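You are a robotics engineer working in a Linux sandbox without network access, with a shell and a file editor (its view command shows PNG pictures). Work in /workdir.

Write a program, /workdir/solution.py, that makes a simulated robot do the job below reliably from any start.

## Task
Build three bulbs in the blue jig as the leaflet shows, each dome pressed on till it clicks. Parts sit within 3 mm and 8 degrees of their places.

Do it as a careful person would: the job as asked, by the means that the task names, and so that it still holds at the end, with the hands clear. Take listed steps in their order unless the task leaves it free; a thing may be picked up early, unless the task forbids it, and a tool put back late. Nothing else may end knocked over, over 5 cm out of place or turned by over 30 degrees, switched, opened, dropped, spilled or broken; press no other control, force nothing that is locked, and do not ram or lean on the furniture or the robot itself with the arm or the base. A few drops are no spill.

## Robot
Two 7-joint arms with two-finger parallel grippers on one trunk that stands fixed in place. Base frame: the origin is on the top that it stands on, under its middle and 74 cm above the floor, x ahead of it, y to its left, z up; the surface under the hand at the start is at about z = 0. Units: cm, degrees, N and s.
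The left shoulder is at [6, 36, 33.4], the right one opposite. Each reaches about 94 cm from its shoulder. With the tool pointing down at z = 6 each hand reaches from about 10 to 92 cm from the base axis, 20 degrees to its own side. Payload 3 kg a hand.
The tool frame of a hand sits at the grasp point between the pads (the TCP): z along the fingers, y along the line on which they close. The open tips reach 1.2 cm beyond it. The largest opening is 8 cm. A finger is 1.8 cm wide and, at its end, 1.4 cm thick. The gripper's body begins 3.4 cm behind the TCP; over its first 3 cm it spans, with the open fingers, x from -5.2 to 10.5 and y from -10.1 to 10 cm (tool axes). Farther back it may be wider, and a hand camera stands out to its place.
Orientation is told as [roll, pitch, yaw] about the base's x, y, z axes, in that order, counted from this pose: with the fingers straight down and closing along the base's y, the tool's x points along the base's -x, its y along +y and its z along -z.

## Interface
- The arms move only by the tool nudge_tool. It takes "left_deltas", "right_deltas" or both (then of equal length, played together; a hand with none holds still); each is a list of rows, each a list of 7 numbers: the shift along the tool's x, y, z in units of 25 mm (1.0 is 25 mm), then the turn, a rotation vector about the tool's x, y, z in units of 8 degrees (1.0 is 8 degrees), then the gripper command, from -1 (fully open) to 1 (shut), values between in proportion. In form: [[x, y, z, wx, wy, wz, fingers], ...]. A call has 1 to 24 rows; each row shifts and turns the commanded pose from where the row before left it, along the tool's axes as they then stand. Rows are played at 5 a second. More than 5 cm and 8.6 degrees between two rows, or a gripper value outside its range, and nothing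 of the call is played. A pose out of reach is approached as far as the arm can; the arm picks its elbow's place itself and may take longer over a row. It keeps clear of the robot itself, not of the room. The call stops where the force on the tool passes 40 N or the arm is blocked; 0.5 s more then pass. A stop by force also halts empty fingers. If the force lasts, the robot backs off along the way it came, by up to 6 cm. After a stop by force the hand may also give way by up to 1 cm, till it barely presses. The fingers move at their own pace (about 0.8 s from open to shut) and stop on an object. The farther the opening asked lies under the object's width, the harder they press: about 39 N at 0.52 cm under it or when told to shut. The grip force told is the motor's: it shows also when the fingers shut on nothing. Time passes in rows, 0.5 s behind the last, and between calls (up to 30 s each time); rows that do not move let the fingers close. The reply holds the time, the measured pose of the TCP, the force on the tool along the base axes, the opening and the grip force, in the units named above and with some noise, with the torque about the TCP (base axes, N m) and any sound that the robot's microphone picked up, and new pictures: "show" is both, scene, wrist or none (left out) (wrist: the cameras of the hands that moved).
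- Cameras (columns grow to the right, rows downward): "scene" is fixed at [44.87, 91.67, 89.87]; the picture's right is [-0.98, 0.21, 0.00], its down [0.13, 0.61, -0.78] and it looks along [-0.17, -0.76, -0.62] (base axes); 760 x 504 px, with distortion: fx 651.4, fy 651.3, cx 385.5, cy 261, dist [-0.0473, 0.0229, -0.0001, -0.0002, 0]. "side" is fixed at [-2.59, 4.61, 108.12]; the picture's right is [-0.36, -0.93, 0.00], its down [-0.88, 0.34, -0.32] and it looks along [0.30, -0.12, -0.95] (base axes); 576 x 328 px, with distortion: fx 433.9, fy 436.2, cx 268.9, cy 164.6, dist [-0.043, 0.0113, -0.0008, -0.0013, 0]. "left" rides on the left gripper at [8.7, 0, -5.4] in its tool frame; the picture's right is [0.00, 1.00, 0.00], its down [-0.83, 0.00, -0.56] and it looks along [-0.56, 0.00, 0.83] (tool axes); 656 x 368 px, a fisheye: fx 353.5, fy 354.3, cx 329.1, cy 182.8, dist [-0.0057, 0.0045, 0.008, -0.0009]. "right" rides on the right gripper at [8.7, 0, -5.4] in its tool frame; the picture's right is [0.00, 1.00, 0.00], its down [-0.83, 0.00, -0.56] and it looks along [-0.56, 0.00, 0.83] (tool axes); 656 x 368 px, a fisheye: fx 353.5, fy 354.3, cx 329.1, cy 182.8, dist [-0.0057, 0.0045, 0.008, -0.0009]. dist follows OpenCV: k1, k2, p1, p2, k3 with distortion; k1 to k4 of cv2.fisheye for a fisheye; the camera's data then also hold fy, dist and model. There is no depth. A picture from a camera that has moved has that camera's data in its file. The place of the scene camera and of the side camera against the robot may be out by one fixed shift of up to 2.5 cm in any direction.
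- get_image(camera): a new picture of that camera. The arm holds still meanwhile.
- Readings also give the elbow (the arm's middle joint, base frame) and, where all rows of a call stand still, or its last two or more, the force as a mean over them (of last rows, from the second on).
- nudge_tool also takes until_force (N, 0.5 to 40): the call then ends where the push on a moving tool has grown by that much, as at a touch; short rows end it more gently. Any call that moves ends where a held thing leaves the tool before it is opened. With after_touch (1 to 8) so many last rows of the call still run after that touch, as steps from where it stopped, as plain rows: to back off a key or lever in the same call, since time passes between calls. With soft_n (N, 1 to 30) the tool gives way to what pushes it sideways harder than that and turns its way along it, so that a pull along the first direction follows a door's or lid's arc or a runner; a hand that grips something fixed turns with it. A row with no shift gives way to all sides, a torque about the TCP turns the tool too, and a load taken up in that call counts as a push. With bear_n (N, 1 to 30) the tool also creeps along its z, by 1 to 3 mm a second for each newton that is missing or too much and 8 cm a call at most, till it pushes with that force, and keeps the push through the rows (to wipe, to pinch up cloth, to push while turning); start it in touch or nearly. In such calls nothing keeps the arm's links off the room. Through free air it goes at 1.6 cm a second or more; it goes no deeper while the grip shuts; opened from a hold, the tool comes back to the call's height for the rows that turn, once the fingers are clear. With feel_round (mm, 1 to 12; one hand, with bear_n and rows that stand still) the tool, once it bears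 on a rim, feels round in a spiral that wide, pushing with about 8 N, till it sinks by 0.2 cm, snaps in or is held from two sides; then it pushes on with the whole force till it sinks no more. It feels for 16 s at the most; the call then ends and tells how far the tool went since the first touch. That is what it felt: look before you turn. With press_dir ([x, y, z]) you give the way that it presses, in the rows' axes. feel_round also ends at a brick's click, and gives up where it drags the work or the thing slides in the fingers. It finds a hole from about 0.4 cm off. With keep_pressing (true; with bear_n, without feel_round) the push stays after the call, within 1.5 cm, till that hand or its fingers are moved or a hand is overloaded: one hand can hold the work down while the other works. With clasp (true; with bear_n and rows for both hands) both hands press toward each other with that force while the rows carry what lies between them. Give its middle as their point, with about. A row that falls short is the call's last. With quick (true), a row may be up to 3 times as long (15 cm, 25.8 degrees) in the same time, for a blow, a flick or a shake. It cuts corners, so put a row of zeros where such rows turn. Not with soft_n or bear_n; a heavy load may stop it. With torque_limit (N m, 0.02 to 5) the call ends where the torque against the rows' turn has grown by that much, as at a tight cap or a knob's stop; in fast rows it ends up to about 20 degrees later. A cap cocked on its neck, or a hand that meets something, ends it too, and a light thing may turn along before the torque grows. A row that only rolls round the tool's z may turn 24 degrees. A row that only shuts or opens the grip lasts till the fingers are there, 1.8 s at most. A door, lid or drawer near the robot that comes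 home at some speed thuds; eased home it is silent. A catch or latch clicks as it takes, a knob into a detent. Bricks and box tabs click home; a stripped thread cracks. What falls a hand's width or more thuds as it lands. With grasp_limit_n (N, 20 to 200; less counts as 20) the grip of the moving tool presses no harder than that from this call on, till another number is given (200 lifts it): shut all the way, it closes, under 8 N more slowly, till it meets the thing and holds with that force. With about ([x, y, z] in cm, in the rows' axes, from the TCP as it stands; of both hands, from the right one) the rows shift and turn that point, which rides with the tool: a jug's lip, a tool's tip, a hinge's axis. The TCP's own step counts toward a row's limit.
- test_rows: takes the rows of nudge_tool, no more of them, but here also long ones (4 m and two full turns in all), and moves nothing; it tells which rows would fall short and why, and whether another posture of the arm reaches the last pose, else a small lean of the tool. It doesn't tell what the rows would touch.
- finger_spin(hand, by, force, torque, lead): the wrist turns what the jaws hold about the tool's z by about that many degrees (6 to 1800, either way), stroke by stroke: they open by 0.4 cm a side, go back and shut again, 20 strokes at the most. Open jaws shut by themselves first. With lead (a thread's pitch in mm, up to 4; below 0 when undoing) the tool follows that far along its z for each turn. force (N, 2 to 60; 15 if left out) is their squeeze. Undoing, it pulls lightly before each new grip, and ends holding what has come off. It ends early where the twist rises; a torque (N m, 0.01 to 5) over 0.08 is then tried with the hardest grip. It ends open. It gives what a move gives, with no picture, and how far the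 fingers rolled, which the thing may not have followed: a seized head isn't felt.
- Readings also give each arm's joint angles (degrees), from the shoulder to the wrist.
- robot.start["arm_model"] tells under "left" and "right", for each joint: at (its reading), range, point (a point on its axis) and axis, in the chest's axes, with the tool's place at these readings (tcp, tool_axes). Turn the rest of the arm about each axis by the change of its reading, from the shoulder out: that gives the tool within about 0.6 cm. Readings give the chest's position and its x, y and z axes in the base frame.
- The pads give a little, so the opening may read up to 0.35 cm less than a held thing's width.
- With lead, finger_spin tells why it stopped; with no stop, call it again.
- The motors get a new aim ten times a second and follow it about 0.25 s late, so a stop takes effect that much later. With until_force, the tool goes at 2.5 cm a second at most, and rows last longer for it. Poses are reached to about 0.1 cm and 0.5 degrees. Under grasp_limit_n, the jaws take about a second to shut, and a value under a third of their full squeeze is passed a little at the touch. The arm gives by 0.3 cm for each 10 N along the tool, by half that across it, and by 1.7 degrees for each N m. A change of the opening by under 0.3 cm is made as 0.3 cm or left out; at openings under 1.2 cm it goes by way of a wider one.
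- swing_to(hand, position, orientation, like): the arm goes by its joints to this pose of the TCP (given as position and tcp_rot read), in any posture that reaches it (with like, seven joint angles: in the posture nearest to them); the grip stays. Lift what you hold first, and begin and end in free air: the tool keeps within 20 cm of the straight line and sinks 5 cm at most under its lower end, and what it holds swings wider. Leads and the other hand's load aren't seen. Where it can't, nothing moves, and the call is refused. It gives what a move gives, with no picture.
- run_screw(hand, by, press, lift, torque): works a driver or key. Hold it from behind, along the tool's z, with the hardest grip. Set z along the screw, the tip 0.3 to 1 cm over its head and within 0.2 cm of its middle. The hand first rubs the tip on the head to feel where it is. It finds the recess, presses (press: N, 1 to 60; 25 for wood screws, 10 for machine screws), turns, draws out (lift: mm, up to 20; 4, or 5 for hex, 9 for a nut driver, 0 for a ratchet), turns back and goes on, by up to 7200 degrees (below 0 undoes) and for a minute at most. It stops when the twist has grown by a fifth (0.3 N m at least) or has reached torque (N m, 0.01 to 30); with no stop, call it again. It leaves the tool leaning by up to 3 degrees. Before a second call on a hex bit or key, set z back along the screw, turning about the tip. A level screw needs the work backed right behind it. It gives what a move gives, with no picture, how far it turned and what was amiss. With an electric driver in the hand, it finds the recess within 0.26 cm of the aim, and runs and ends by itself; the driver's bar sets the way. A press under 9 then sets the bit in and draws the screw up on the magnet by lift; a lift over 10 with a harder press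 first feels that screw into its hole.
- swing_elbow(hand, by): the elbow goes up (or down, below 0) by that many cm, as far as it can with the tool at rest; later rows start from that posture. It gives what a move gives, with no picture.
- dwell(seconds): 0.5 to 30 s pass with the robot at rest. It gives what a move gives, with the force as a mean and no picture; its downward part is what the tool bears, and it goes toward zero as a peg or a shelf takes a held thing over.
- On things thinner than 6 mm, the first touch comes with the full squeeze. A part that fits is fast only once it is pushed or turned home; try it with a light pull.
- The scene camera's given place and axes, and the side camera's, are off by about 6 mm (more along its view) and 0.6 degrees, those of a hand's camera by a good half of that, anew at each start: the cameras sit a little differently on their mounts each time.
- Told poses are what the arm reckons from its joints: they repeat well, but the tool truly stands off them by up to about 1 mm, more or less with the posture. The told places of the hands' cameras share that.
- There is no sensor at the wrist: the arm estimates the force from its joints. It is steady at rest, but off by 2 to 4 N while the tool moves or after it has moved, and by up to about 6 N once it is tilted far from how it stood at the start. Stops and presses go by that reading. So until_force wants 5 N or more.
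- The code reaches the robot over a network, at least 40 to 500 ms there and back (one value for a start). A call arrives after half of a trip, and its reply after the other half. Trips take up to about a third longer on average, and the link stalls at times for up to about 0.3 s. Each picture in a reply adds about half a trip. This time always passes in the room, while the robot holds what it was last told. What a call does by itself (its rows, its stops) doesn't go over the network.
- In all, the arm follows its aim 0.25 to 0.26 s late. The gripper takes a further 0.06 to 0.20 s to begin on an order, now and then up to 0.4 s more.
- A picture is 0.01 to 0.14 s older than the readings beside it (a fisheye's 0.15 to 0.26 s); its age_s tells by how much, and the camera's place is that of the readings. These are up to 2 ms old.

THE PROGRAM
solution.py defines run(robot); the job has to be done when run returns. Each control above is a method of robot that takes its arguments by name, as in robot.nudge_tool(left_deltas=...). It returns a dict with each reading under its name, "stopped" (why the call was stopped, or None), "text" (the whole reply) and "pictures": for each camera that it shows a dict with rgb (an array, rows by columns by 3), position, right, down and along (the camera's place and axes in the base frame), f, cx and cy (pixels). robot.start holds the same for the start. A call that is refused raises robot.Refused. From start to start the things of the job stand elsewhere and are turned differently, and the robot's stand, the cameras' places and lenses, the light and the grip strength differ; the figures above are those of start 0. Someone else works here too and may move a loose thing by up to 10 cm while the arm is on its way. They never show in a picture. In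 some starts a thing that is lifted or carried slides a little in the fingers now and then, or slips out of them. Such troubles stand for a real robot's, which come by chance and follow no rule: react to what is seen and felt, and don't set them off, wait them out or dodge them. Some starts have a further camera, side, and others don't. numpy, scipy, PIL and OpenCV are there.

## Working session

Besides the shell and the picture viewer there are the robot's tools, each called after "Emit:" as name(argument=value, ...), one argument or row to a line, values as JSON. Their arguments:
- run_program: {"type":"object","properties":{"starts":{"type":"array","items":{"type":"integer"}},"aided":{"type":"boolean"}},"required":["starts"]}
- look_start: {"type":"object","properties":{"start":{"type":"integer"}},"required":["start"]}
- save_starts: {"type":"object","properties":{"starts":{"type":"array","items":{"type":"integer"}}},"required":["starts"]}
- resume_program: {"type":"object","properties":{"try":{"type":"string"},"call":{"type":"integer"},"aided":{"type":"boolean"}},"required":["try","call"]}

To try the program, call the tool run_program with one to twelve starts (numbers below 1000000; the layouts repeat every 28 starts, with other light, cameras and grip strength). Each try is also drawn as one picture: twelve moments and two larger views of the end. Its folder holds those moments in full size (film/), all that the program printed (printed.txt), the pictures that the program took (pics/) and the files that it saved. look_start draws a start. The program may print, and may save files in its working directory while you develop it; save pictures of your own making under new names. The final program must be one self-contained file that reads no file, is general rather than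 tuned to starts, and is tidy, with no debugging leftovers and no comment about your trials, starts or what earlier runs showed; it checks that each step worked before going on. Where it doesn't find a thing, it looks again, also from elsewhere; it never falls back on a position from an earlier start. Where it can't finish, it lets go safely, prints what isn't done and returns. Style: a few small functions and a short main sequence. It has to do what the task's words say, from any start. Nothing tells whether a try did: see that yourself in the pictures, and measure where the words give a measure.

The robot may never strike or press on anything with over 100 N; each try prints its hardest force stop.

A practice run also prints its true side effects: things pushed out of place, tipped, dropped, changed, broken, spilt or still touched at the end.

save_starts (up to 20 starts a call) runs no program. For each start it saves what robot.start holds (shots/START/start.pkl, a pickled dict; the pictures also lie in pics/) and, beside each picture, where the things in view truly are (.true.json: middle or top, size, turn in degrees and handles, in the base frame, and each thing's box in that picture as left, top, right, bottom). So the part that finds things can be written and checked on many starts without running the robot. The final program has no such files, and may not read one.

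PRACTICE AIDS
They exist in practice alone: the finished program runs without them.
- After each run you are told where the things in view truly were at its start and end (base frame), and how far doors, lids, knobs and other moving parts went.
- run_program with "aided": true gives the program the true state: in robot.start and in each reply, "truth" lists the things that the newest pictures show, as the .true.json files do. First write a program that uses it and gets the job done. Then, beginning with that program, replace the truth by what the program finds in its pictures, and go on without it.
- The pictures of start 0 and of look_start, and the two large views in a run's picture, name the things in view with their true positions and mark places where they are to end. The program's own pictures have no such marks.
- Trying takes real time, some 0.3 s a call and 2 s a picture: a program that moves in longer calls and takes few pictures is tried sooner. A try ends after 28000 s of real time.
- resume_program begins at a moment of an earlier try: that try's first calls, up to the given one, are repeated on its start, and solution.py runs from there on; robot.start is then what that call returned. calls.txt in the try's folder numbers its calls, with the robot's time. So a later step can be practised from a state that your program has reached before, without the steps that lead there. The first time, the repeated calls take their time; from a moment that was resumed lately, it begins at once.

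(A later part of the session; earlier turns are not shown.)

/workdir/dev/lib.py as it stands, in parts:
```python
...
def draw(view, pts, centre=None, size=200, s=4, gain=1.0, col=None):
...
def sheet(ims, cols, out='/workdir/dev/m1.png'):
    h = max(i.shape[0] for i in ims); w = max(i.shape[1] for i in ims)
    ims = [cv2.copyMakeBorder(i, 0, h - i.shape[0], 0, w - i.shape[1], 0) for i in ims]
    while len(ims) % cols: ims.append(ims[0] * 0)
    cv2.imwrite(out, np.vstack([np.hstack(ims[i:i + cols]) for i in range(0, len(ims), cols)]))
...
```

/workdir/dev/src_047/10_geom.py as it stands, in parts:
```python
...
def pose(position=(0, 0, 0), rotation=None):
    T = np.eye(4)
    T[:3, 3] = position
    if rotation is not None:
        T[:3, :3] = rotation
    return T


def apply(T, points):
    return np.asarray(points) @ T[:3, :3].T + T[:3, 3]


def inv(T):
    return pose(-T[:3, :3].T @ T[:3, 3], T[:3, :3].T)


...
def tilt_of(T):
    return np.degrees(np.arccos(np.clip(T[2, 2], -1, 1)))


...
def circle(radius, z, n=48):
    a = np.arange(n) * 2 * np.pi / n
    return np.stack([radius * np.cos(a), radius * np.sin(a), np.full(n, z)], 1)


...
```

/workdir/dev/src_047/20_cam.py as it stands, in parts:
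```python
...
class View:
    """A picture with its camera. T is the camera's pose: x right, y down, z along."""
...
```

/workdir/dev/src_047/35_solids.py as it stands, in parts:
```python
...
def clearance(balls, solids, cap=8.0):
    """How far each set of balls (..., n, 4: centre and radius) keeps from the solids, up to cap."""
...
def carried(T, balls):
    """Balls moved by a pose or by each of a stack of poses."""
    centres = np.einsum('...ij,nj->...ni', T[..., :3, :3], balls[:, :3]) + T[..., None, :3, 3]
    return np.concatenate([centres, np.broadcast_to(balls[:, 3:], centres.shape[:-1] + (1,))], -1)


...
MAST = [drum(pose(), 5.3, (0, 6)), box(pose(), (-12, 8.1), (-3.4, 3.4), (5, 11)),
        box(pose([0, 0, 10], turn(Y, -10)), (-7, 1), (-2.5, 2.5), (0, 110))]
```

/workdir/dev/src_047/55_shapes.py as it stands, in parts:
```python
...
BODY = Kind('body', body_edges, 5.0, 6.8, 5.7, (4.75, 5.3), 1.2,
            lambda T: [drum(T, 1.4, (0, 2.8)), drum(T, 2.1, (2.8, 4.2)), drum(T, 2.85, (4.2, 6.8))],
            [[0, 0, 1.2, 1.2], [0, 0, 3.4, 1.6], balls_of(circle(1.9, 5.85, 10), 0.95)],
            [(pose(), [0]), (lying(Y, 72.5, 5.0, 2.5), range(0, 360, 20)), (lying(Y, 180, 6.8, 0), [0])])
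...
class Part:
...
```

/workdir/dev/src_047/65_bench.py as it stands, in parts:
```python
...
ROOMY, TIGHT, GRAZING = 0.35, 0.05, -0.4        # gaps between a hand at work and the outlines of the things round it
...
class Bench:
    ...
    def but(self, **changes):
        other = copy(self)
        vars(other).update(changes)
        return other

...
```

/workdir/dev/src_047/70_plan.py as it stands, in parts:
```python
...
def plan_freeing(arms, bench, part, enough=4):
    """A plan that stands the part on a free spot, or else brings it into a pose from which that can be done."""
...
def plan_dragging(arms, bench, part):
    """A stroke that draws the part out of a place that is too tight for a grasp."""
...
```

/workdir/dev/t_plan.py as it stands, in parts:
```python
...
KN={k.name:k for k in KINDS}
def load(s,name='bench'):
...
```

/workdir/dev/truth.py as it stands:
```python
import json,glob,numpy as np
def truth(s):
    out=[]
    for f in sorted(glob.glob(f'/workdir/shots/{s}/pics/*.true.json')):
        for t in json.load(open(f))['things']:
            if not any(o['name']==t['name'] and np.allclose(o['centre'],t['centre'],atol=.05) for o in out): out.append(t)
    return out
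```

View /workdir/dev/m1.png

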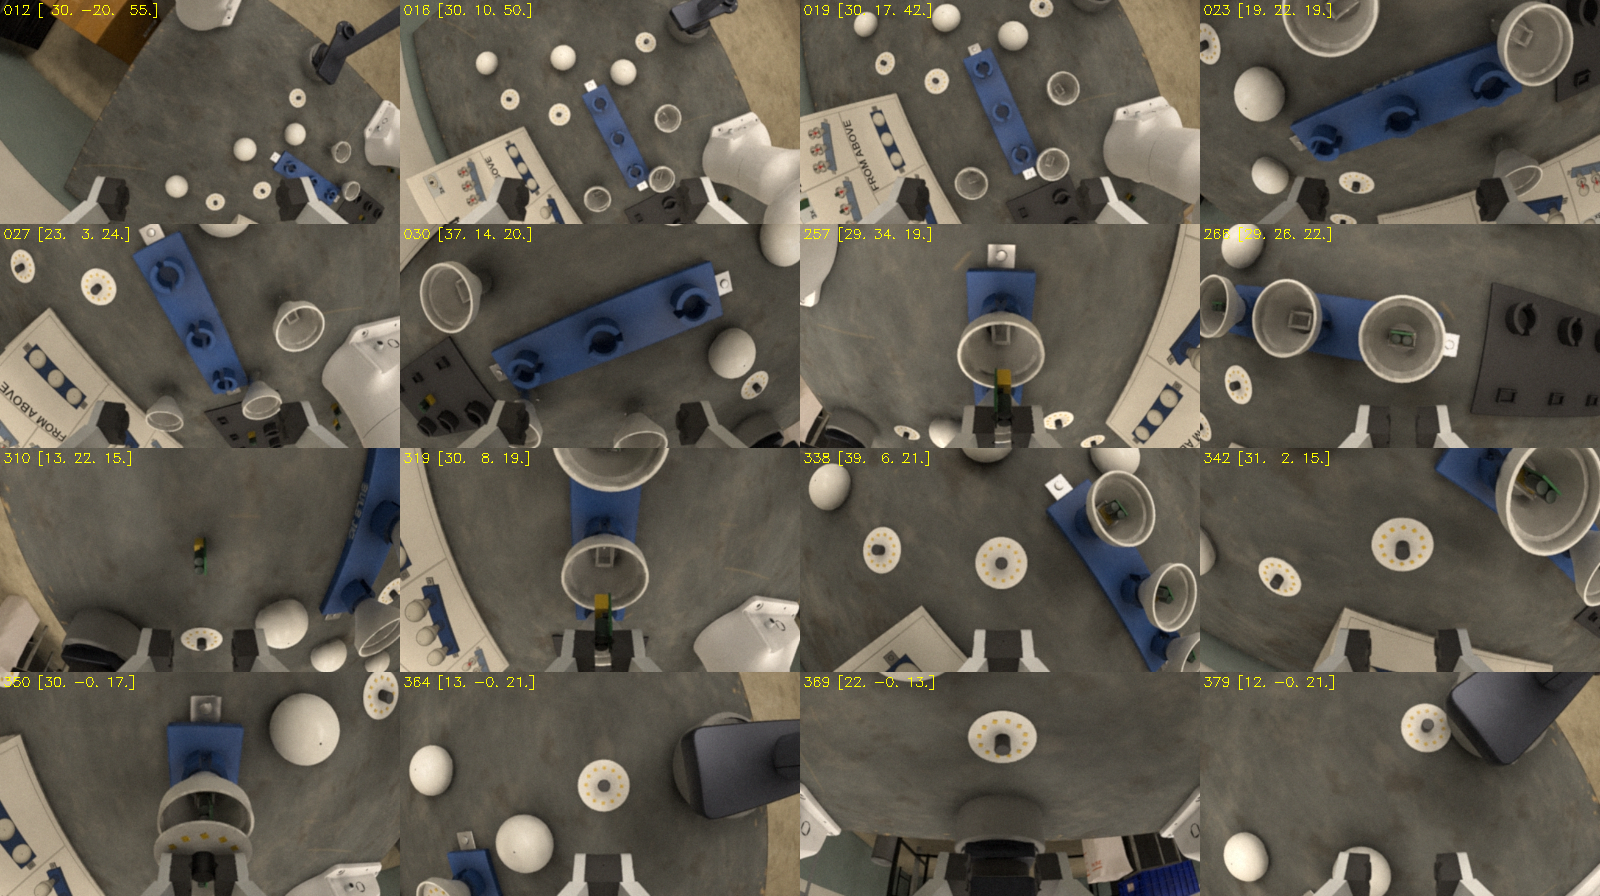

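```bash
cd /workdir && cat src/35_solids.py && cat dev/t_plan.py && cat dev/t_mc.py
```

```text
# ---------------------------------------------------------------- solids and clearance

def box(T, x, y, z):
    """A box in the frame T, from its spans along the axes."""
    spans = np.array([x, y, z], float)
    return inv(T @ pose(spans.mean(1))), (spans[:, 1] - spans[:, 0]) / 2


def drum(T, radius, z):
    """A cylinder round the z axis of the frame T."""
    return inv(T @ pose([0, 0, np.mean(z)])), np.array([radius, (z[1] - z[0]) / 2])


def clearance(balls, solids, cap=8.0):
    """How far each set of balls (..., n, 4: centre and radius) keeps from the solids, up to cap."""
    least = np.full(balls.shape[:-1], cap)
    centres = balls[..., :3].reshape(-1, 3)
    low, high = centres.min(0), centres.max(0)
    for to_solid, half in solids:
        middle = inv(to_solid)[:3, 3]
        if np.linalg.norm(middle - np.clip(middle, low, high)) > np.linalg.norm(half) + cap + 7:
            continue
        p = np.abs(apply(to_solid, balls[..., :3]))
        if len(half) == 2:
            p = np.stack([np.hypot(p[..., 0], p[..., 1]), p[..., 2]], -1)
        p -= half
        depth = np.linalg.norm(np.maximum(p, 0), axis=-1) + np.minimum(p.max(-1), 0)
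        least = np.minimum(least, depth - balls[..., 3])
    return least.min(-1)


def balls_of(points, radius):
    return np.hstack([points, np.full((len(points), 1), radius)])


def carried(T, balls):
    """Balls moved by a pose or by each of a stack of poses."""
    centres = np.einsum('...ij,nj->...ni', T[..., :3, :3], balls[:, :3]) + T[..., None, :3, 3]
    return np.concatenate([centres, np.broadcast_to(balls[:, 3:], centres.shape[:-1] + (1,))], -1)


PALM = np.vstack([
    balls_of(grid([-1.3, 1.3], np.linspace(-9.5, 9.5, 11), [-4.1]), 0.75),
    balls_of(grid([0], np.linspace(-8.2, 8.2, 7), [-5.8, -8.6]), 2.25),
    balls_of(grid([-4.65], [-1.05, 1.05], [-4.85, -7.2]), 0.75),
    balls_of(grid([9.3], [-0.6, 0.6], [-5.4]), 0.85),
    balls_of(grid([10], [-0.6, 0.6], [-6.4]), 0.7),
    [[-3.8, 0, -6, 1.55], [8.9, 0, -6.3, 1.8], [6, 0, -8, 1.5], [0, 0, -10.5, 3.3], [0, 0, -14, 4.6]],
    balls_of(grid([0], [-6.5, 6.5], [-13]), 2.6)])


def finger_balls(opening):
    pad = balls_of(grid([-0.55, 0.55], opening / 2 + np.array([0.35, 1.05]), [0.85, -0.2]), 0.4)
    root = balls_of(grid([0], [opening / 2 + 1.4], [-1.4, -2.6]), 1.2)
    return np.vstack([pad, root, pad * [1, -1, 1, 1], root * [1, -1, 1, 1]])


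def hand_balls(opening):
    return np.vstack([PALM, finger_balls(opening)])


def lowest(balls):
    return (balls[..., 2] - balls[..., 3]).min(-1)


# Balls round the links of the stretched arm: link, place from the shoulder, radius.
LINK_BALLS = np.array([
    [0, 0, 0, -15, 6], [0, 0, 0, -8, 6.3], [0, 0, 0, 0, 6.3], [0, 0, 7, 0, 6], [0, 0, -7, 0, 6],
    [1, 0, 0, 8, 6.5], [1, 0, 0, 15, 6], [2, 0, 0, 21, 6], [2, 3, 0, 27, 6],
    [2, 8.25, 5.5, 31.6, 5.8], [2, 8.25, -5.5, 31.6, 5.8], [3, 4, 0, 37, 6], [3, 0, 0, 42, 5.7],
    [4, 0, 0, 48, 5.5], [4, 0, 0, 55, 6], [4, 0, 5, 62, 5.7], [4, 0, -5, 62, 5.7],
    [4, 0, 6, 70, 5.3], [4, 0, -6, 70, 5.3], [4, 0, 0, 70, 5.3],
    [5, -8.8, 0, 68, 4.8], [5, -8.8, 0, 73, 4.8], [5, -8.8, 0, 65, 4.9]], float)


def apart(balls, others):
    """The least gap between each set of balls (n, a, 4) and the others (n or 1, b, 4)."""
    offsets = balls[:, :, None, :3] - others[:, None, :, :3]
    return (np.sqrt((offsets ** 2).sum(-1)) - balls[:, :, None, 3] - others[:, None, :, 3]).min((1, 2))


def level(height):
    return box(pose(), (-30, 120), (-200, 200), (-20, height))


MAST = [drum(pose(), 5.3, (0, 6)), box(pose(), (-12, 8.1), (-3.4, 3.4), (5, 11)),
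        box(pose([0, 0, 10], turn(Y, -10)), (-7, 1), (-2.5, 2.5), (0, 110))]
exec(open('/workdir/dev/lib.py').read()); exec(open('/workdir/dev/mock.py').read()); exec(open('/workdir/dev/truth.py').read())
KN={k.name:k for k in KINDS}
def load(s,name='bench'):
    f=sorted(glob.glob(f'/workdir/runs/*_start{s}/{name}.pkl'))[-1]
    d=pickle.load(open(f,'rb')); b=Bench()
    for k in 'jig tray fixed screens seen'.split(): setattr(b,k,d[k])
    b.origin=pose(b.jig[:3,3])
    b.parts=[Part(KN[n],T,m,dd) for n,T,m,dd in d['parts']]
    b.bulbs=[[Part(KN[n],T,m,dd) for n,T,m,dd in bu] for bu in d.get('bulbs',[[],[],[]])]
    if abs(b.fixed[4][1][0]-14.6)<.01: b.fixed[4:5]=[box(b.jig, (-12.5, 12.5), (-3, 3), (0, JIG_TOP)),*[drum(b.jig @ pose(x * X), 0.5, (0, 0.55)) for x in (-13.55, 13.55)]]
    b.fixed.append(box(b.jig, (-14.7, 14.7), (-1.15, 1.15), (0, 0.32)))
    m=Mock(s); reading=dict(m.start)
    arms=L,R=Arm(m,reading,'left'),Arm(m,reading,'right'); L.other,R.other=R,L
    for a in arms: a.park(Bench().solids()); a.calibrated=True
    return arms,b,d
def desc(p): return '%s c%.1f s%s lean%.0f'%(p.arm.name[0],p.cost,p.socket if p.socket is not None else p.goal[:2,3].round(),np.degrees(np.arccos(-(p.part.T@p.grasp.tool)[2,2])))
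if __name__=='__main__':
  for s in map(int,sys.argv[1:]):
    arms,b,d=load(s); out=[]; t0=time.process_time()
    for kind in KINDS:
      for _ in range(12):
        if not b.open_sockets(kind): break
        t=time.process_time()
        p=choose_plan(arms,b,kind); dt=time.process_time()-t; dt=' %.0fs'%dt if dt>8 else ''
        if p is None:
            part=b.loose(kind)[0]; out.append('FAIL %s%s%s socks%s'%(kind.name,part.middle[:2].round(),dt,b.open_sockets(kind))); b.parts.remove(part); k=b.open_sockets(kind)[0]; part.T=b.seat(kind,k); b.bulbs[k].append(part); continue
        lean=round(180-tilt_of(p.grasp.tool))
        out.append(p.part.kind.name[:2]+('' if p.socket is not None else '%s>%s'%(p.part.middle[:2].round(),p.goal[:2,3].round())).replace('.','').replace('  ',' ').replace('[ ','[')+p.arm.name[0].upper()+'%.0f'%p.cost+('/%d'%lean if lean else '')+dt)
        p.part.T=p.goal; p.part.moved=True
        if p.socket is not None: b.parts.remove(p.part); p.part.T=b.seat(kind,p.socket); b.bulbs[p.socket].append(p.part)
    print(s%28,b.jig[1,3].round(),' '.join(out),'%.0fs'%(time.process_time()-t0),flush=True)
# random toppled part: can the planner get it in?
import sys
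_args=sys.argv[1:]
__name__='x'
exec(open('/workdir/dev/t_plan.py').read())
STARTS=[int(s) for s in open('/workdir/dev/latest_benches.txt').read().split()]
def step(arms,b,kind,out):
    p=choose_plan(arms,b,kind)
    if p is None: return None
    if isinstance(p,Stroke):
        b.strokes.append((p.part.middle,p.shift)); p.part.T=shifted(p.part.T,p.shift); p.part.missed=[]; out.append('drag%s'%p.shift[:2].round()); return p
    out.append(p.part.kind.name[:2]+('' if p.socket is not None else '>')+p.arm.name[0].upper()+'%.0f'%p.cost+('c' if p.grasp.width<p.part.kind.width/2 else '')+{ROOMY:'',TIGHT:'t',GRAZING:'g'}.get(getattr(p,'margin',ROOMY)))
    p.part.T=p.goal; p.part.moved=True
    if p.socket is not None: b.parts.remove(p.part); p.part.T=b.seat(p.part.kind,p.socket); b.bulbs[p.socket].append(p.part)
    return p
def case(seed,kind):
    rng=np.random.default_rng(seed); s=STARTS[seed%28]
    arms,b,d=load(s); done=rng.integers(3)
    for k in KINDS[:KINDS.index(kind)+1]:
        for _ in range(14):
            if len(b.open_sockets(k))<=(3-done if k is kind else 0): break
            if step(arms,b,k,[]) is None: return None
    part=b.loose(kind)[rng.integers(len(b.loose(kind)))]
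    for _ in range(200):
        a=rng.uniform(0,2*np.pi); home=part.middle*[1,1,0]
        if rng.random()<0.25: home=home+rng.uniform(0,1)*(b.jig[:3,3]-home)
        spot=home+rng.uniform(0,10)*np.array([np.cos(a),np.sin(a),0])
        rest=kind.rests[1][0] if kind is BODY else kind.rests[rng.integers(len(kind.rests))][0]
        T=stood(rest,kind,spot,rng.uniform(0,360),b.floor(spot))
        sol=b.solids([part])+[drum(pose(a.base),7,(0,14)) for a in arms]
        if clearance(carried(T,kind.balls)+[0,0,0.15,0],sol)>-0.1 and b.within(spot) and spot[0]>-4: break
    part.T=T; part.moved=False
    return arms,b,part
if _args and _args[0] in KN:
  kind=KN[_args[0]]
  for seed in (range(int(_args[1]),int(_args[2])) if len(_args)==3 and _args[1].isdigit() and int(_args[2])-int(_args[1])>0 and not os.environ.get('LIST') else map(int,_args[1:])):
    f=f'/workdir/dev/mc/{kind.name}{seed}.pkl'
    if os.path.exists(f):
        arms,b,d=load(STARTS[seed%28]); P,B,i=pickle.load(open(f,'rb'))
        b.parts=[Part(KN[n],T) for n,T,_ in P]; b.bulbs=[[Part(KN[n],T) for n,T in bu] for bu in B]; part=b.parts[i]
        for p,(_,_,mv) in zip(b.parts,P): p.moved=mv
    else:
        c=case(seed,kind)
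        if c is None: print(seed,'setup failed'); continue
        arms,b,part=c
        pickle.dump(([(p.kind.name,p.T,p.moved) for p in b.parts],[[(p.kind.name,p.T) for p in bu] for bu in b.bulbs],b.parts.index(part)),open(f,'wb'))
    where='%s ax%.0f tilt%.0f jig%.0f in%d'%(part.middle[:2].round(),yaw_of(part.T[:3,2]),tilt_of(part.T),b.jig[1,3],3-len(b.open_sockets(kind)))
    out=[]; t=time.process_time(); ok='LOOP'
    for _ in range(16):
        if not b.open_sockets(kind): ok='ok'; break
        if step(arms,b,kind,out) is None: ok='FAIL'; break
    print(seed,ok,where,' '.join(out),'%.0fs'%(time.process_time()-t),flush=True)
```

```bash
cd /workdir && cat src/80_act.py
```

```text
# ---------------------------------------------------------------- handling the parts

# For each kind: how far above its seat it meets the socket's edge, where the lowering ends, how far above
# its seat it may stop and still be in, and by how much the fingers open to let it go.
FITS = {BODY: (1.9, -0.5, 0.6, 1.55), DRIVER: (0.9, 0.3, 0.55, 0.35),
        PLATE: (0.9, -0.4, 0.4, 0.6), DOME: (0.65, -0.4, 0.32, 1.6)}
FEELING = np.array([(0, 0), (0, 0), (0.2, 0), (-0.2, 0), (0, 0.18), (0, -0.18), (0.4, 0), (-0.4, 0)])
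# Inside a seated body, fingers on a driver's faces, or on its edges, have room to open only above these heights.
LEDGE, RIM_FOOT = 7.18, 7.5


def approach(arm, T, aside=0 * Z):
    """Goes level till it is over T, or so far aside of that, and then down to T. Whether something has stopped it."""
    arm.move(at_height(shifted(T, aside), arm.sent[2, 3]), within=1.2)
    return arm.move(T, 1.0, until_force=8)


def feel(arm, T, force=6):
    """Goes slowly down to T, or till it touches. Whether it has touched."""
    return arm.move(T, 0.3, within=force / 15, until_force=force)


def lift(arm, height, aside=0 * Z):
    arm.move(at_height(shifted(arm.sent, aside), height), within=2.5)


def let_go(arm, opening):
    arm.held = None
    arm.grip(opening)


def take(arm, part, grasp, aside=0 * Z):
    """From above the part: goes down and grips it."""
    if approach(arm, part.T @ grasp.tool, aside):
        raise Stuck(f'something is in the way to the {part.kind.name}')
    opening = arm.opening
    arm.grip(0)
    if not 0.8 * min(grasp.width, part.kind.width) - 0.1 < arm.width < grasp.width + 0.5:
        arm.grip(opening)
        raise Stuck(f'the fingers have missed the {part.kind.name}')
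    arm.held = Part(part.kind, inv(arm.tool) @ part.T)


def pick(bench, plan):
    arm, part = plan.arm, plan.part
    top, aside = above_part(arm, part.T @ plan.grasp.tool), slant(arm, part.T @ plan.grasp.tool)
    part.inspected = False
    part.missed.append((arm, top))
    arm.grip(plan.grasp.opening)
    go(arm, bench, plan.pick, top)
    view = arm.look()
    arm.hide_robot(view)
    if not refit(view, bench, part):
        raise Stuck(f"the {part.kind.name} isn't where it was")
    take(arm, part, plan.grasp, aside)
    part.missed.clear()
    bench.parts.remove(part)
    lift(arm, top[2, 3], aside)


def carry(bench, plan):
    plan.arm.travel(plan.place, bench.solids(), plan.over)


def set_down(bench, plan):
    carry(bench, plan)
    arm, part, height = plan.arm, plan.part, plan.arm.sent[2, 3]
    measure_held(arm, arm.look())
    T = plan.goal @ inv(arm.held.T)
    if part.kind is DRIVER or lowest(carried(T, hand_balls(arm.width))) < 0.2:
        T = plan.goal @ plan.grasp.tool
    if not approach(arm, shifted(T, 1.5 * Z)):
        feel(arm, shifted(T, -(3 if part.kind is BODY else 0.7) * Z))
    part.T, part.moved, part.inspected, part.distance = plan.goal, True, False, np.inf
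    bench.parts.append(part)
    let_go(arm, plan.grasp.opening)
    lift(arm, height)


def put_aside(arm, bench):
    """Stands what the hand holds on a free spot."""
    part, grasp = Part(arm.held.kind, arm.tool @ arm.held.T), Grasp(arm.held.kind, inv(arm.held.T), 2.1, arm.width)
    goals = [(stood(rest, part.kind, spot, angle, 0), cost + 10 * (tilt_of(rest) > 20))
             for spot, cost in free_spots([arm, arm.other], bench, part)
             for rest, _ in part.kind.rests for angle in range(0, 360, 30)]
    goals.sort(key=lambda goal: goal[1] + unhandiness(arm, goal[0] @ grasp.tool))
    for margin, (goal, _) in product((ROOMY, TIGHT), goals):
        q, cost = place_posture(arm, bench.but(margin=margin), part, grasp, goal, None)
        if q is not None:
            return set_down(bench, Plan(cost, arm, part, grasp, goal, None, None, q))
    raise Stuck(f'there is no place for the {part.kind.name}')


def reach_for_knob(arm, bench, plate, across):
    """Brings the open hand before the knob of a plate that the other hand holds in that grasp. Its own grasp."""
    holds = [Grasp(PLATE, pose(1.6 * Z, pointing(yaw_of(across.tool[:3, 1]) + angle)), 2.1) for angle in (0, 180)]
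    ways = [[plate.T @ grasp.tool @ pose(-back * Z) for back in (10, 0)] for grasp in holds]
    options = [(*arm.posture(way, hand_balls(8), bench.solids()), way[0], grasp) for way, grasp in zip(ways, holds)]
    q, _, T, grasp = min(options, key=lambda option: option[1])
    if q is None:
        raise Stuck(f"the {arm.name} hand can't reach the plate")
    arm.grip(grasp.opening)
    arm.travel(q, bench.solids(), T)
    return grasp


def pass_on(bench, plan):
    """Turns a plate right side up: the other hand takes it by the knob and sets it down."""
    giver, taker = plan.arm, plan.arm.other
    carry(bench, plan)
    measure_held(giver, giver.look())
    plate = Part(PLATE, giver.tool @ giver.held.T)
    grasp = reach_for_knob(taker, bench, plate, plan.grasp)
    try:
        take(taker, plate, grasp, 4 * plate.T[:3, 2])
        let_go(giver, plan.grasp.opening)
    finally:
        giver.move(giver.sent @ pose(-12 * Z), within=3)
    giver.park(bench.solids())
    put_aside(taker, bench)


def drag(bench, stroke):
    """Presses lightly on the part with shut fingers, and draws it along."""
    arm, part, top = stroke.arm, stroke.part, above_part(stroke.arm, stroke.start)
    part.inspected, part.missed = False, []
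    bench.strokes.append((part.middle, stroke.shift))
    arm.grip(0)
    go(arm, bench, stroke.posture, top)
    if not approach(arm, shifted(stroke.start, 0.7 * Z), slant(arm, stroke.start)):
        feel(arm, shifted(stroke.start, -0.5 * Z))
    arm.move(shifted(arm.sent, -0.1 * Z))
    feel(arm, shifted(arm.sent, stroke.shift), 10)
    part.T = shifted(part.T, (arm.tool - stroke.start)[:3, 3] * [1, 1, 0])
    lift(arm, top[2, 3], slant(arm, arm.sent))


def aim(bench, plan):
    """The tool's pose with the part in its seat, from a picture that shows both."""
    arm = plan.arm
    view = arm.look()
    measure_held(arm, view)
    if arm.held.match < 0.35 or gap(inv(arm.held.T), plan.grasp.tool)[1] > 14:
        raise Stuck(f'the {arm.held.kind.name} has turned in the fingers')
    arm.hide_robot(view)
    view.hide(apply(arm.tool, arm.held.hull))
    return shifted(plan.goal, measure_seat(view, bench, plan.socket, plan.part.kind)) @ inv(arm.held.T)


def lower_in(bench, plan):
    """Lowers the part into its socket. Where it stops on the edge, it looks again and tries a little aside."""
    arm, height = plan.arm, plan.arm.sent[2, 3]
    edge_height, end, allowed, _ = FITS[plan.part.kind]
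    for aside in FEELING:
        T = aim(bench, plan)
        T = shifted(T, aside @ unit(T[:3, :2].T * [1, 1, 0]))
        if plan.grasp.by_edges:
            T = above(T, (finger_balls(0), RIM_FOOT - end))
        if not approach(arm, shifted(T, (edge_height + 0.7) * Z)):
            feel(arm, shifted(T, end * Z))
        if arm.tool[2, 3] - max(T[2, 3], (plan.goal @ plan.grasp.tool)[2, 3]) < allowed:
            return T
        lift(arm, height)
    raise Stuck(f"the {plan.part.kind.name} doesn't go in")


def let_go_driver(arm, T, opening, height):
    """Raises the driver till the fingers have room to open, so that it drops home."""
    arm.held = None
    for more in (0, 0.15, 0.3):
        arm.move(above(T, (finger_balls(0), height + more)))
        arm.grip(opening)
        if arm.width > arm.opening - 0.12:
            return
        arm.grip(0)


def count_in(bench, plan):
    plan.part.T, bench.unchecked = bench.seat(plan.part.kind, plan.socket), plan
    bench.bulbs[plan.socket].append(plan.part)


def count_out(bench, plan):
    bench.unchecked = None
    bench.bulbs[plan.socket].pop()


def insert(bench, plan):
    arm, part, height = plan.arm, plan.part, plan.arm.sent[2, 3]
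    T = lower_in(bench, plan)
    plan.goal = at_height(pose((T @ arm.held.T)[:3, 3], plan.goal[:3, :3]), part.kind.seat)
    count_in(bench, plan)
    opening = max(arm.width + FITS[part.kind][3], 1.25)
    if part.kind is DRIVER:
        let_go_driver(arm, T, opening, RIM_FOOT if plan.grasp.by_edges else LEDGE)
    else:
        let_go(arm, opening)
    lift(arm, height)


def put_in(bench, plan):
    """Brings the held part to its socket. If it slips out right there, it may have fallen in."""
    arm = plan.arm
    arm.sounds.clear()
    try:
        carry(bench, plan)
        insert(bench, plan)
    except Stuck:
        near = np.linalg.norm((arm.tool - plan.goal)[:2, 3]) < 8
        if near and not arm.holds and not bench.unchecked and plan.part.kind is not BODY:
            count_in(bench, plan)
        raise


def shut_fingers_over(bench, plan):
    """Brings the shut fingers over the part that was put in. The tool's pose in which they touch its top."""
    arm, kind = plan.arm, plan.part.kind
    if gap(arm.sent, plan.over)[0] > 3 or gap(arm.sent, plan.over)[1] > 15:
        go(arm, bench, plan.place, plan.over)
    arm.grip(0)
    if arm.width > 0.5:
        arm.held = Part(kind, inv(plan.grasp.tool))
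        count_out(bench, plan)
        raise Stuck(f'the {kind.name} has stuck to the fingers')
    return touching(apply(plan.goal, kind.height * Z), arm.sent[:3, :3])


def press(bench, plan):
    """Presses on the part with shut fingers, on a dome till it clicks. How far it stands above its seat."""
    arm, T = plan.arm, shut_fingers_over(bench, plan)
    touched = approach(arm, shifted(T, 0.7 * Z))
    for force in () if touched else (20, 28, 34) if plan.part.kind is DOME else (6,):
        touched = feel(arm, shifted(T, -(0.3 + force / 25) * Z), force)
        if arm.heard('snap') or abs(arm.tool[2, 3] - T[2, 3]) > 0.3:
            break
    proud = arm.tool[2, 3] - T[2, 3] if touched else -1.0
    lift(arm, plan.over[2, 3])
    return proud


def stroke_upright(bench, plan, driver):
    """Draws the top of a leaning driver toward the middle, so that it drops into its pocket."""
    arm, out = plan.arm, unit((apply(driver.T, DRIVER.height * Z) - plan.goal[:3, 3]) * [1, 1, 0])
    T = shifted(shut_fingers_over(bench, plan), 0.8 * out)
    if approach(arm, shifted(T, 1.3 * Z)) or feel(arm, shifted(T, -0.5 * Z)):
        arm.move(shifted(arm.sent, -1.5 * out), 0.08, within=3, bear_n=5)
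        arm.sent = arm.tool
    lift(arm, plan.over[2, 3])


def looks_into(bench, plan):
    """Pictures of the inside of the body in the socket, the nearest first."""
    def dislike(swivel, tilt, R):
        return abs(swivel) / 120 + tilt / 5

    point = apply(bench.seat(BODY, plan.socket), 4.4 * Z)
    return filter(None, (look_at([plan.arm], bench, point, distance, dislike) for distance in (16, 22, 30)))


def body_in_socket(bench, plan):
    """How far the seated body's pins are turned from the jig's line, or None if it isn't there."""
    for view in looks_into(bench, plan):
        body = fit_white_part(view, BODY, plan.goal, 0.2)
        angle = body and pocket_turn(view, body.T)
        if angle is not None and np.linalg.norm(body.middle - plan.part.middle) < 0.6:
            return angle
    return None


def settle_driver(bench, plan):
    """Looks and feels whether the driver is home in its pocket, and rights it if it leans."""
    for attempt in range(12):
        view = next(looks_into(bench, plan), None)
        driver = view and find_in_body(view, bench.seat(BODY, plan.socket))
        leans = driver and tilt_of(driver.T) > 14
        if (not leans or attempt > 2) and abs(press(bench, plan)) < 0.2:
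            bench.unchecked = None
            return
        if not driver:
            count_out(bench, plan)
            raise Stuck("the driver isn't in its body")
        stroke_upright(bench, plan, driver)
    raise Impasse('a driver has jammed in its body')


def check(bench, plan):
    """Makes sure that the part last put in sits right, and takes it out again if it doesn't."""
    arm, part = plan.arm, plan.part
    if part.kind is DRIVER:
        return settle_driver(bench, plan)
    if part.kind is BODY:
        angle = body_in_socket(bench, plan)
        part.T = pose(part.T[:3, 3], turn(Z, angle or 0) @ bench.jig[:3, :3])
        sits, proud = angle is not None and abs(angle) < 4, 0
    else:
        proud = press(bench, plan)
        sits = arm.heard('snap') if part.kind is DOME else abs(proud) < 0.25
    if sits:
        bench.unchecked = None
        return
    arm.grip(plan.grasp.opening if part.kind.width > 2 else 1.9)
    go(arm, bench, plan.place, plan.over)
    count_out(bench, plan)
    part.T = shifted(plan.goal, max(proud, 0) / 2 * Z)
    take(arm, part, plan.grasp)
    raise Stuck(f"the {part.kind.name} doesn't sit right")
```

```bash
cd /workdir && cat > dev/t_mast.py <<'EOF'
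import sys
_a=sys.argv[1:]
__name__='x'
exec(open('/workdir/dev/t_plan.py').read())
STARTS=[int(s) for s in open('/workdir/dev/latest_benches.txt').read().split()]
if not _a:
    for s in STARTS:
        d=pickle.load(open(sorted(glob.glob(f'/workdir/runs/*_start{s}/bench.pkl'))[-1],'rb'))
        near=[(n,T[:2,3].round(1).tolist()) for n,T,m,dd in d['parts'] if np.hypot(*T[:2,3])<21]
        print(s%28,near)
else:
    kind=KN[_a[0]]
    arms,b,d=load(189)
    for ang in map(float,_a[1:]):
        row=[]
        for r in (5.1+kind.width/2*(kind is not BODY)+(1.2 if kind is BODY else 0),8.5,9.5,10.5,12):
            spot=r*np.array([np.cos(np.radians(ang)),np.sin(np.radians(ang)),0])
            part=Part(kind,pose(spot)); b.parts=[part]; b.strokes=[]
            t=time.process_time(); out=''
            if clearance(carried(part.T,kind.balls),MAST[1:])<-0.5: row.append('r%.1f -'%r); continue
            for m,n in ((ROOMY,'R'),(TIGHT,'T'),(GRAZING,'G')):
                p=plan_freeing(arms,b.but(margin=m),part,0)
                if p: out=n+'%.0f'%(180-tilt_of(p.grasp.tool)); break
            else:
                p=plan_dragging(arms,b,part); out='drag' if p else 'FAIL'
            row.append('r%.1f %s'%(r,out))
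        print(kind.name,ang,' | '.join(row),flush=True)
EOF
python3 dev/t_mast.py; (timeout 500 python3 dev/t_mast.py plate 0 -25 -45 -70 -90 > dev/o1.txt 2>&1 &) ; timeout 500 python3 dev/t_mast.py dome 0 -25 -45 -70 -90; cat dev/o1.txt
```

```text
0 [('driver', [7.4, 7.6])]
1 [('body', [18.4, 4.2]), ('driver', [9.0, 14.7])]
2 [('plate', [12.3, 1.1])]
3 [('plate', [14.7, -10.8]), ('body', [12.7, 0.2])]
4 [('body', [16.0, -9.3]), ('driver', [16.3, 4.5]), ('dome', [6.8, -16.4])]
5 [('body', [8.1, -14.3]), ('body', [2.2, 17.5])]
6 []
7 [('plate', [12.2, 1.5])]
8 [('body', [11.4, -6.8])]
9 [('dome', [14.1, -9.3]), ('body', [15.1, 5.0])]
10 [('body', [17.6, -10.1]), ('driver', [18.1, -3.8]), ('dome', [3.7, -20.4])]
11 [('driver', [16.8, -6.5])]
12 [('driver', [8.4, 7.7])]
13 []
14 [('dome', [9.8, -9.1]), ('plate', [11.5, 2.0]), ('body', [13.4, 10.5])]
15 []
16 [('body', [3.7, -17.3])]
17 [('plate', [16.3, -9.8]), ('body', [12.8, -1.1]), ('driver', [16.8, 7.4]), ('driver', [11.0, 13.8]), ('driver', [13.6, 9.7])]
18 []
19 [('body', [3.8, -15.8]), ('body', [9.8, -2.6])]
20 [('body', [15.6, 5.6])]
21 [('plate', [12.5, -0.2])]
22 []
23 [('plate', [16.8, -7.2]), ('body', [10.9, 6.5])]
24 [('driver', [12.4, -7.8])]
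25 [('driver', [13.8, -8.3]), ('driver', [19.9, -3.2])]
26 [('body', [15.0, 6.5])]
27 [('driver', [15.1, 8.1])]
dome 0.0 r8.1 G40 | r8.5 G40 | r9.5 T50 | r10.5 R50 | r12.0 R25
dome -25.0 r8.1 G45 | r8.5 G40 | r9.5 T50 | r10.5 T32 | r12.0 R25
dome -45.0 r8.1 G32 | r8.5 T32 | r9.5 R25 | r10.5 R18 | r12.0 R0
dome -70.0 r8.1 R18 | r8.5 R18 | r9.5 R18 | r10.5 R25 | r12.0 R0
dome -90.0 r8.1 R18 | r8.5 R32 | r9.5 R18 | r10.5 R25 | r12.0 R18
plate 0.0 r5.7 FAIL | r8.5 FAIL | r9.5 T50 | r10.5 R32 | r12.0 R18
```

```bash
cd /workdir && cat > dev/m469.py <<'EOF'
exec(open('/workdir/dev/lib.py').read())
ims=[]
def vw(n):
    j=json.load(open(f'/workdir/runs/047_start469/pics/{n}_right.json')); j['rgb']=cv2.imread(f'/workdir/runs/047_start469/pics/{n}_right.png')[:,:,::-1]
    return View(j)
def edges(solid):
    Ti,h=solid; T=inv(Ti)
    if len(h)==2: return np.vstack([apply(T,circle(h[0],z,60)) for z in (-h[1],h[1])])
    P=[]
    for a in range(3):
        b,c=[i for i in range(3) if i!=a]
        for sb in (-1,1):
            for sc in (-1,1):
                q=np.zeros((30,3)); q[:,a]=np.linspace(-h[a],h[a],30); q[:,b]=sb*h[b]; q[:,c]=sc*h[c]; P.append(q)
    return apply(T,np.vstack(P))
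for n,c,s in (('364',[4,0,5],2.4),('379',[4,0,5],2.4),('310',[4,0,5],2.4),('012',[0,0,5],5)):
    v=vw(n); ims.append(draw(v,[edges(s) for s in MAST[:2]],centre=np.array(c,float),size=int(700/s),s=s,gain=1.6))
sheet(ims,2)
EOF
python3 dev/m469.py
```

```text
(no output)
```

View /workdir/dev/m1.png

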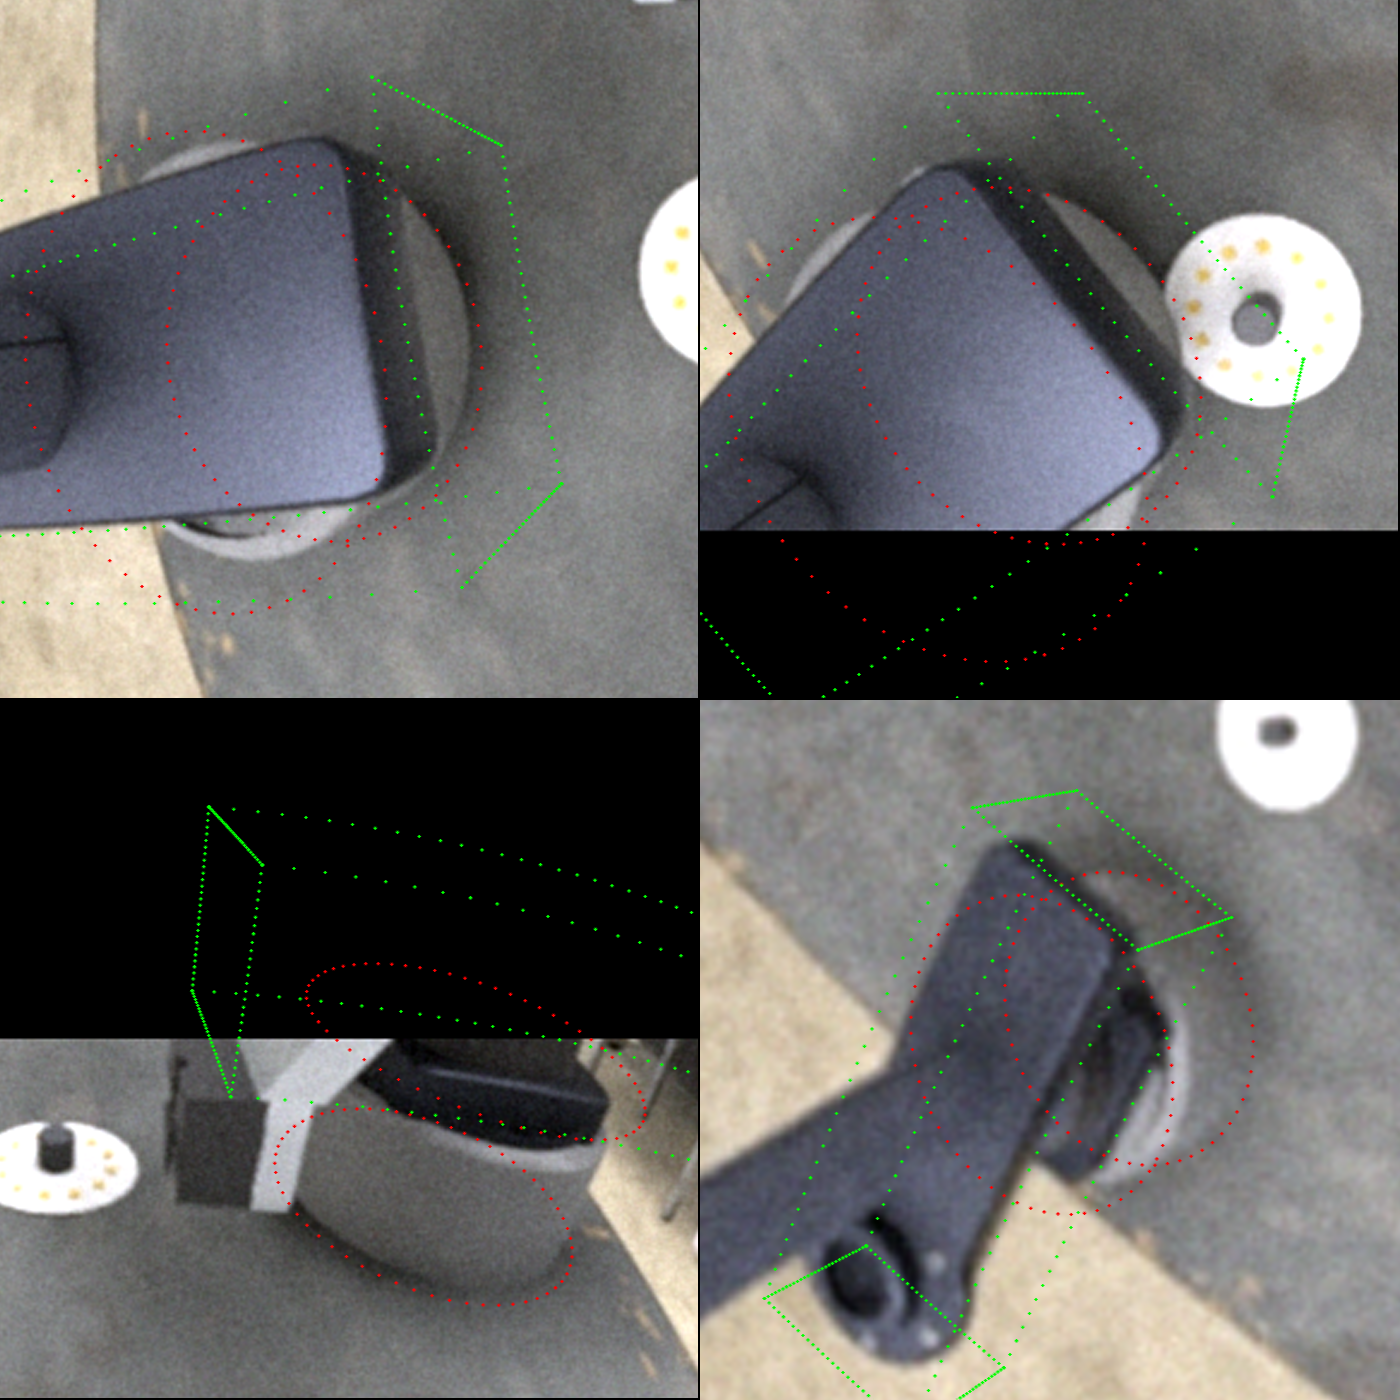

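```bash
cd /workdir && cat src/20_cam.py | sed -n 1,97p; cat dev/o1.txt
```

```text
# ---------------------------------------------------------------- cameras

class View:
    """A picture with its camera. T is the camera's pose: x right, y down, z along."""

    def __init__(self, picture):
        rgb = np.asarray(picture['rgb'], np.float32) + 1
        some = rgb[::4, ::4].reshape(-1, 3)
        colourful = np.ptp(some, axis=1) / some.mean(1)
        greys = some[colourful < max(0.35, np.percentile(colourful, 20))]
        cast = np.median(greys / greys.mean(1, keepdims=True), 0)
        self.rgb = rgb / cast * (80 / np.percentile(greys.mean(1), 45))     # the top comes out a grey of about 80
        self.grey = self.rgb.mean(2)
        smooth = cv2.GaussianBlur(self.rgb, (0, 0), 0.8)
        r, g, b = np.moveaxis(smooth / (smooth.sum(2, keepdims=True) + 40), 2, 0)
        self.blue, self.green = b - 0.7 * r - 0.3 * g, g - np.maximum(r, b)
        self.yellow, self.red = np.minimum(r, g) - b, r - np.maximum(g, b)
        self.hidden = np.zeros(self.grey.shape, np.uint8)
        self.f = np.array([picture['f'], picture.get('fy', picture['f'])], float)
        self.c = np.array([picture['cx'], picture['cy']], float)
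        self.k = np.array(picture.get('dist', np.zeros(5)), float)
        self.fisheye = picture.get('model') == 'fisheye'
        axes = np.array([picture['right'], picture['down'], picture['along']], float).T
        self.told = pose(picture['position'], Rotation.from_matrix(axes).as_matrix())
        self.T = self.told

    @property
    def eye(self):
        return self.T[:3, 3]

    def bend(self, theta):
        """Distance from the picture's centre, in focal lengths, of a ray at this angle."""
        k = self.k
        if self.fisheye:
            t = theta ** 2
            return theta * (1 + t * (k[0] + t * (k[1] + t * (k[2] + t * k[3]))))
        r = np.tan(np.minimum(theta, 1.1))
        return r * (1 + r ** 2 * (k[0] + r ** 2 * k[1]))

    def project(self, points):
        p = (np.asarray(points) - self.T[:3, 3]) @ self.T[:3, :3]
        r = np.maximum(np.hypot(p[..., 0], p[..., 1]), 1e-9)
        theta = np.minimum(np.arctan2(r, p[..., 2]), 1.6)
        return p[..., :2] * (self.bend(theta) / r)[..., None] * self.f + self.c

    def rays(self, pixels):
        d = (np.asarray(pixels, float) - self.c) / self.f
        r = np.maximum(np.linalg.norm(d, axis=-1), 1e-9)
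        angles = np.linspace(0, 1.4 if self.fisheye else 1.1, 600)
        theta = np.interp(r, self.bend(angles), angles)
        local = np.concatenate([d * (np.sin(theta) / r)[..., None], np.cos(theta)[..., None]], -1)
        return local @ self.T[:3, :3].T

    def on_level(self, pixels, z):
        """Where the rays through these pixels meet the level plane at height z."""
        d = self.rays(pixels)
        return self.T[:3, 3] + d * ((z - self.T[2, 3]) / np.minimum(d[..., 2], -1e-3))[..., None]

    def hide(self, points):
        """Marks the part of the picture that a thing with these corners covers."""
        pixels = np.clip(self.project(points), -500, 1500).round().astype(np.int32)
        cv2.fillConvexPoly(self.hidden, cv2.convexHull(pixels), 1)

    def hide_balls(self, balls):
        offsets = balls[:, :3] - self.eye
        for ball, offset in zip(balls, offsets):
            if offset @ self.T[:3, 2] > ball[3]:
                across = unit(np.cross(offset, self.T[:3, 0]))
                self.hide(ball[:3] + circle(ball[3], 0, 12) @ [across, np.cross(unit(offset), across), Z])

    def scale(self, point):
        """Pixels for each cm at the point."""
        return self.f[0] / np.linalg.norm(point - self.eye)

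    def patch(self, image, point, size, fineness):
        """A square of the picture round the point, size cm wide, and what takes points to its pixels."""
        zoom, middle, n = fineness / self.scale(point), self.project(point), int(size * fineness)
        if zoom < 0.8:
            image = cv2.GaussianBlur(image, (0, 0), 0.4 / zoom)
        pixels = middle + (grid(range(n), range(n))[:, ::-1].reshape(n, n, 2) - n // 2) / zoom
        return sample(image, pixels), pixels, lambda points: (self.project(points) - middle) * zoom + n // 2

    def shows(self, pixels):
        x, y = np.moveaxis(np.round(pixels).astype(int), -1, 0)
        rows, columns = self.hidden.shape
        inside = (x > 1) & (x < columns - 2) & (y > 1) & (y < rows - 2)
        return inside & (self.hidden[y * inside, x * inside] == 0)


def sample(image, pixels):
    """The picture's values at (sub)pixels of any shape."""
    flat = np.asarray(pixels, np.float32).reshape(-1, 2)
    rows = np.resize(flat, (-(-len(flat) // 1024), 1024, 2))
    out = cv2.remap(image, rows, None, cv2.INTER_LINEAR, borderMode=cv2.BORDER_REPLICATE)
    return out.reshape((-1,) + image.shape[2:])[:len(flat)].reshape(pixels.shape[:-1] + image.shape[2:])


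plate 0.0 r5.7 FAIL | r8.5 FAIL | r9.5 T50 | r10.5 R32 | r12.0 R18
plate -25.0 r5.7 FAIL | r8.5 G40 | r9.5 G40 | r10.5 R50 | r12.0 R32
```

```bash
cd /workdir && cat > dev/m_mast.py <<'EOF'
exec(open('/workdir/dev/lib.py').read())
def vw(f):
    j=json.load(open(f)); return j
out=[]
for f in glob.glob('/workdir/runs/04[1-7]_start*/pics/*t.json'):
    j=json.load(open(f))
    if 'along' not in j: continue
    p=np.array(j['position']); d=np.array([4,0,8])-p; c=d@j['along']/np.linalg.norm(d)
    lx=d@j['right']/(d@j['along']); ly=d@j['down']/(d@j['along'])
    if c>0.6 and abs(lx)<0.9 and -0.4<ly<0.25 and np.linalg.norm(d)<40: out.append((np.linalg.norm(d),f,p))
out.sort(key=lambda o:o[0])
for o in out[:40]: print('%.0f'%o[0],o[1][14:],o[2].round())
pickle.dump(out,open('/workdir/dev/mastviews.pkl','wb'))
EOF
python3 dev/m_mast.py
```

```text
12 047_start471/pics/163_right.json [10. -0. 18.]
16 046_start227/pics/111_left.json [13.  0. 21.]
16 042_start367/pics/104_left.json [13.  0. 21.]
16 047_start469/pics/364_right.json [13. -0. 21.]
16 047_start471/pics/155_left.json [11.  6. 21.]
16 041_start344/pics/302_right.json [11. -7. 21.]
16 043_start428/pics/244_right.json [11. -7. 21.]
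16 043_start400/pics/245_right.json [11. -7. 21.]
17 043_start456/pics/248_right.json [11. -7. 21.]
23 043_start379/pics/619_right.json [12. -2. 29.]
24 041_start346/pics/171_left.json [24.  2. 21.]
24 043_start402/pics/163_left.json [24.  2. 21.]
24 042_start374/pics/084_left.json [24.  2. 21.]
25 042_start368/pics/116_left.json [22. 11. 21.]
26 041_start363/pics/234_left.json [21. 14. 21.]
26 043_start391/pics/233_left.json [21. 15. 21.]
30 044_start227/pics/211_right.json [11.  1. 37.]
31 043_start379/pics/527_right.json [ 9.  6. 37.]
31 044_start202/pics/412_right.json [ 8.  8. 37.]
31 044_start202/pics/364_right.json [ 8.  8. 38.]
31 044_start202/pics/522_right.json [ 8.  8. 38.]
31 044_start202/pics/254_right.json [ 9.  8. 38.]
31 044_start209/pics/191_left.json [12. -6. 37.]
31 044_start202/pics/351_right.json [13. -6. 37.]
31 044_start202/pics/509_right.json [13. -5. 37.]
31 044_start202/pics/244_right.json [13. -5. 38.]
31 044_start202/pics/403_right.json [13. -6. 37.]
31 043_start379/pics/483_right.json [11.  7. 38.]
31 044_start202/pics/300_right.json [ 9.  9. 38.]
31 044_start202/pics/461_right.json [10.  9. 38.]
31 044_start183/pics/456_right.json [12.  8. 38.]
32 044_start183/pics/403_right.json [12.  8. 37.]
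32 044_start183/pics/293_right.json [12.  8. 37.]
32 044_start183/pics/347_right.json [12.  8. 37.]
32 044_start183/pics/511_right.json [12.  9. 37.]
32 044_start183/pics/235_right.json [12.  8. 37.]
32 047_start468/pics/293_left.json [33.  1. 21.]
32 044_start202/pics/194_left.json [ 10. -11.  37.]
32 043_start379/pics/573_right.json [ 22. -16.  29.]
32 044_start209/pics/300_right.json [11. 11. 37.]
```

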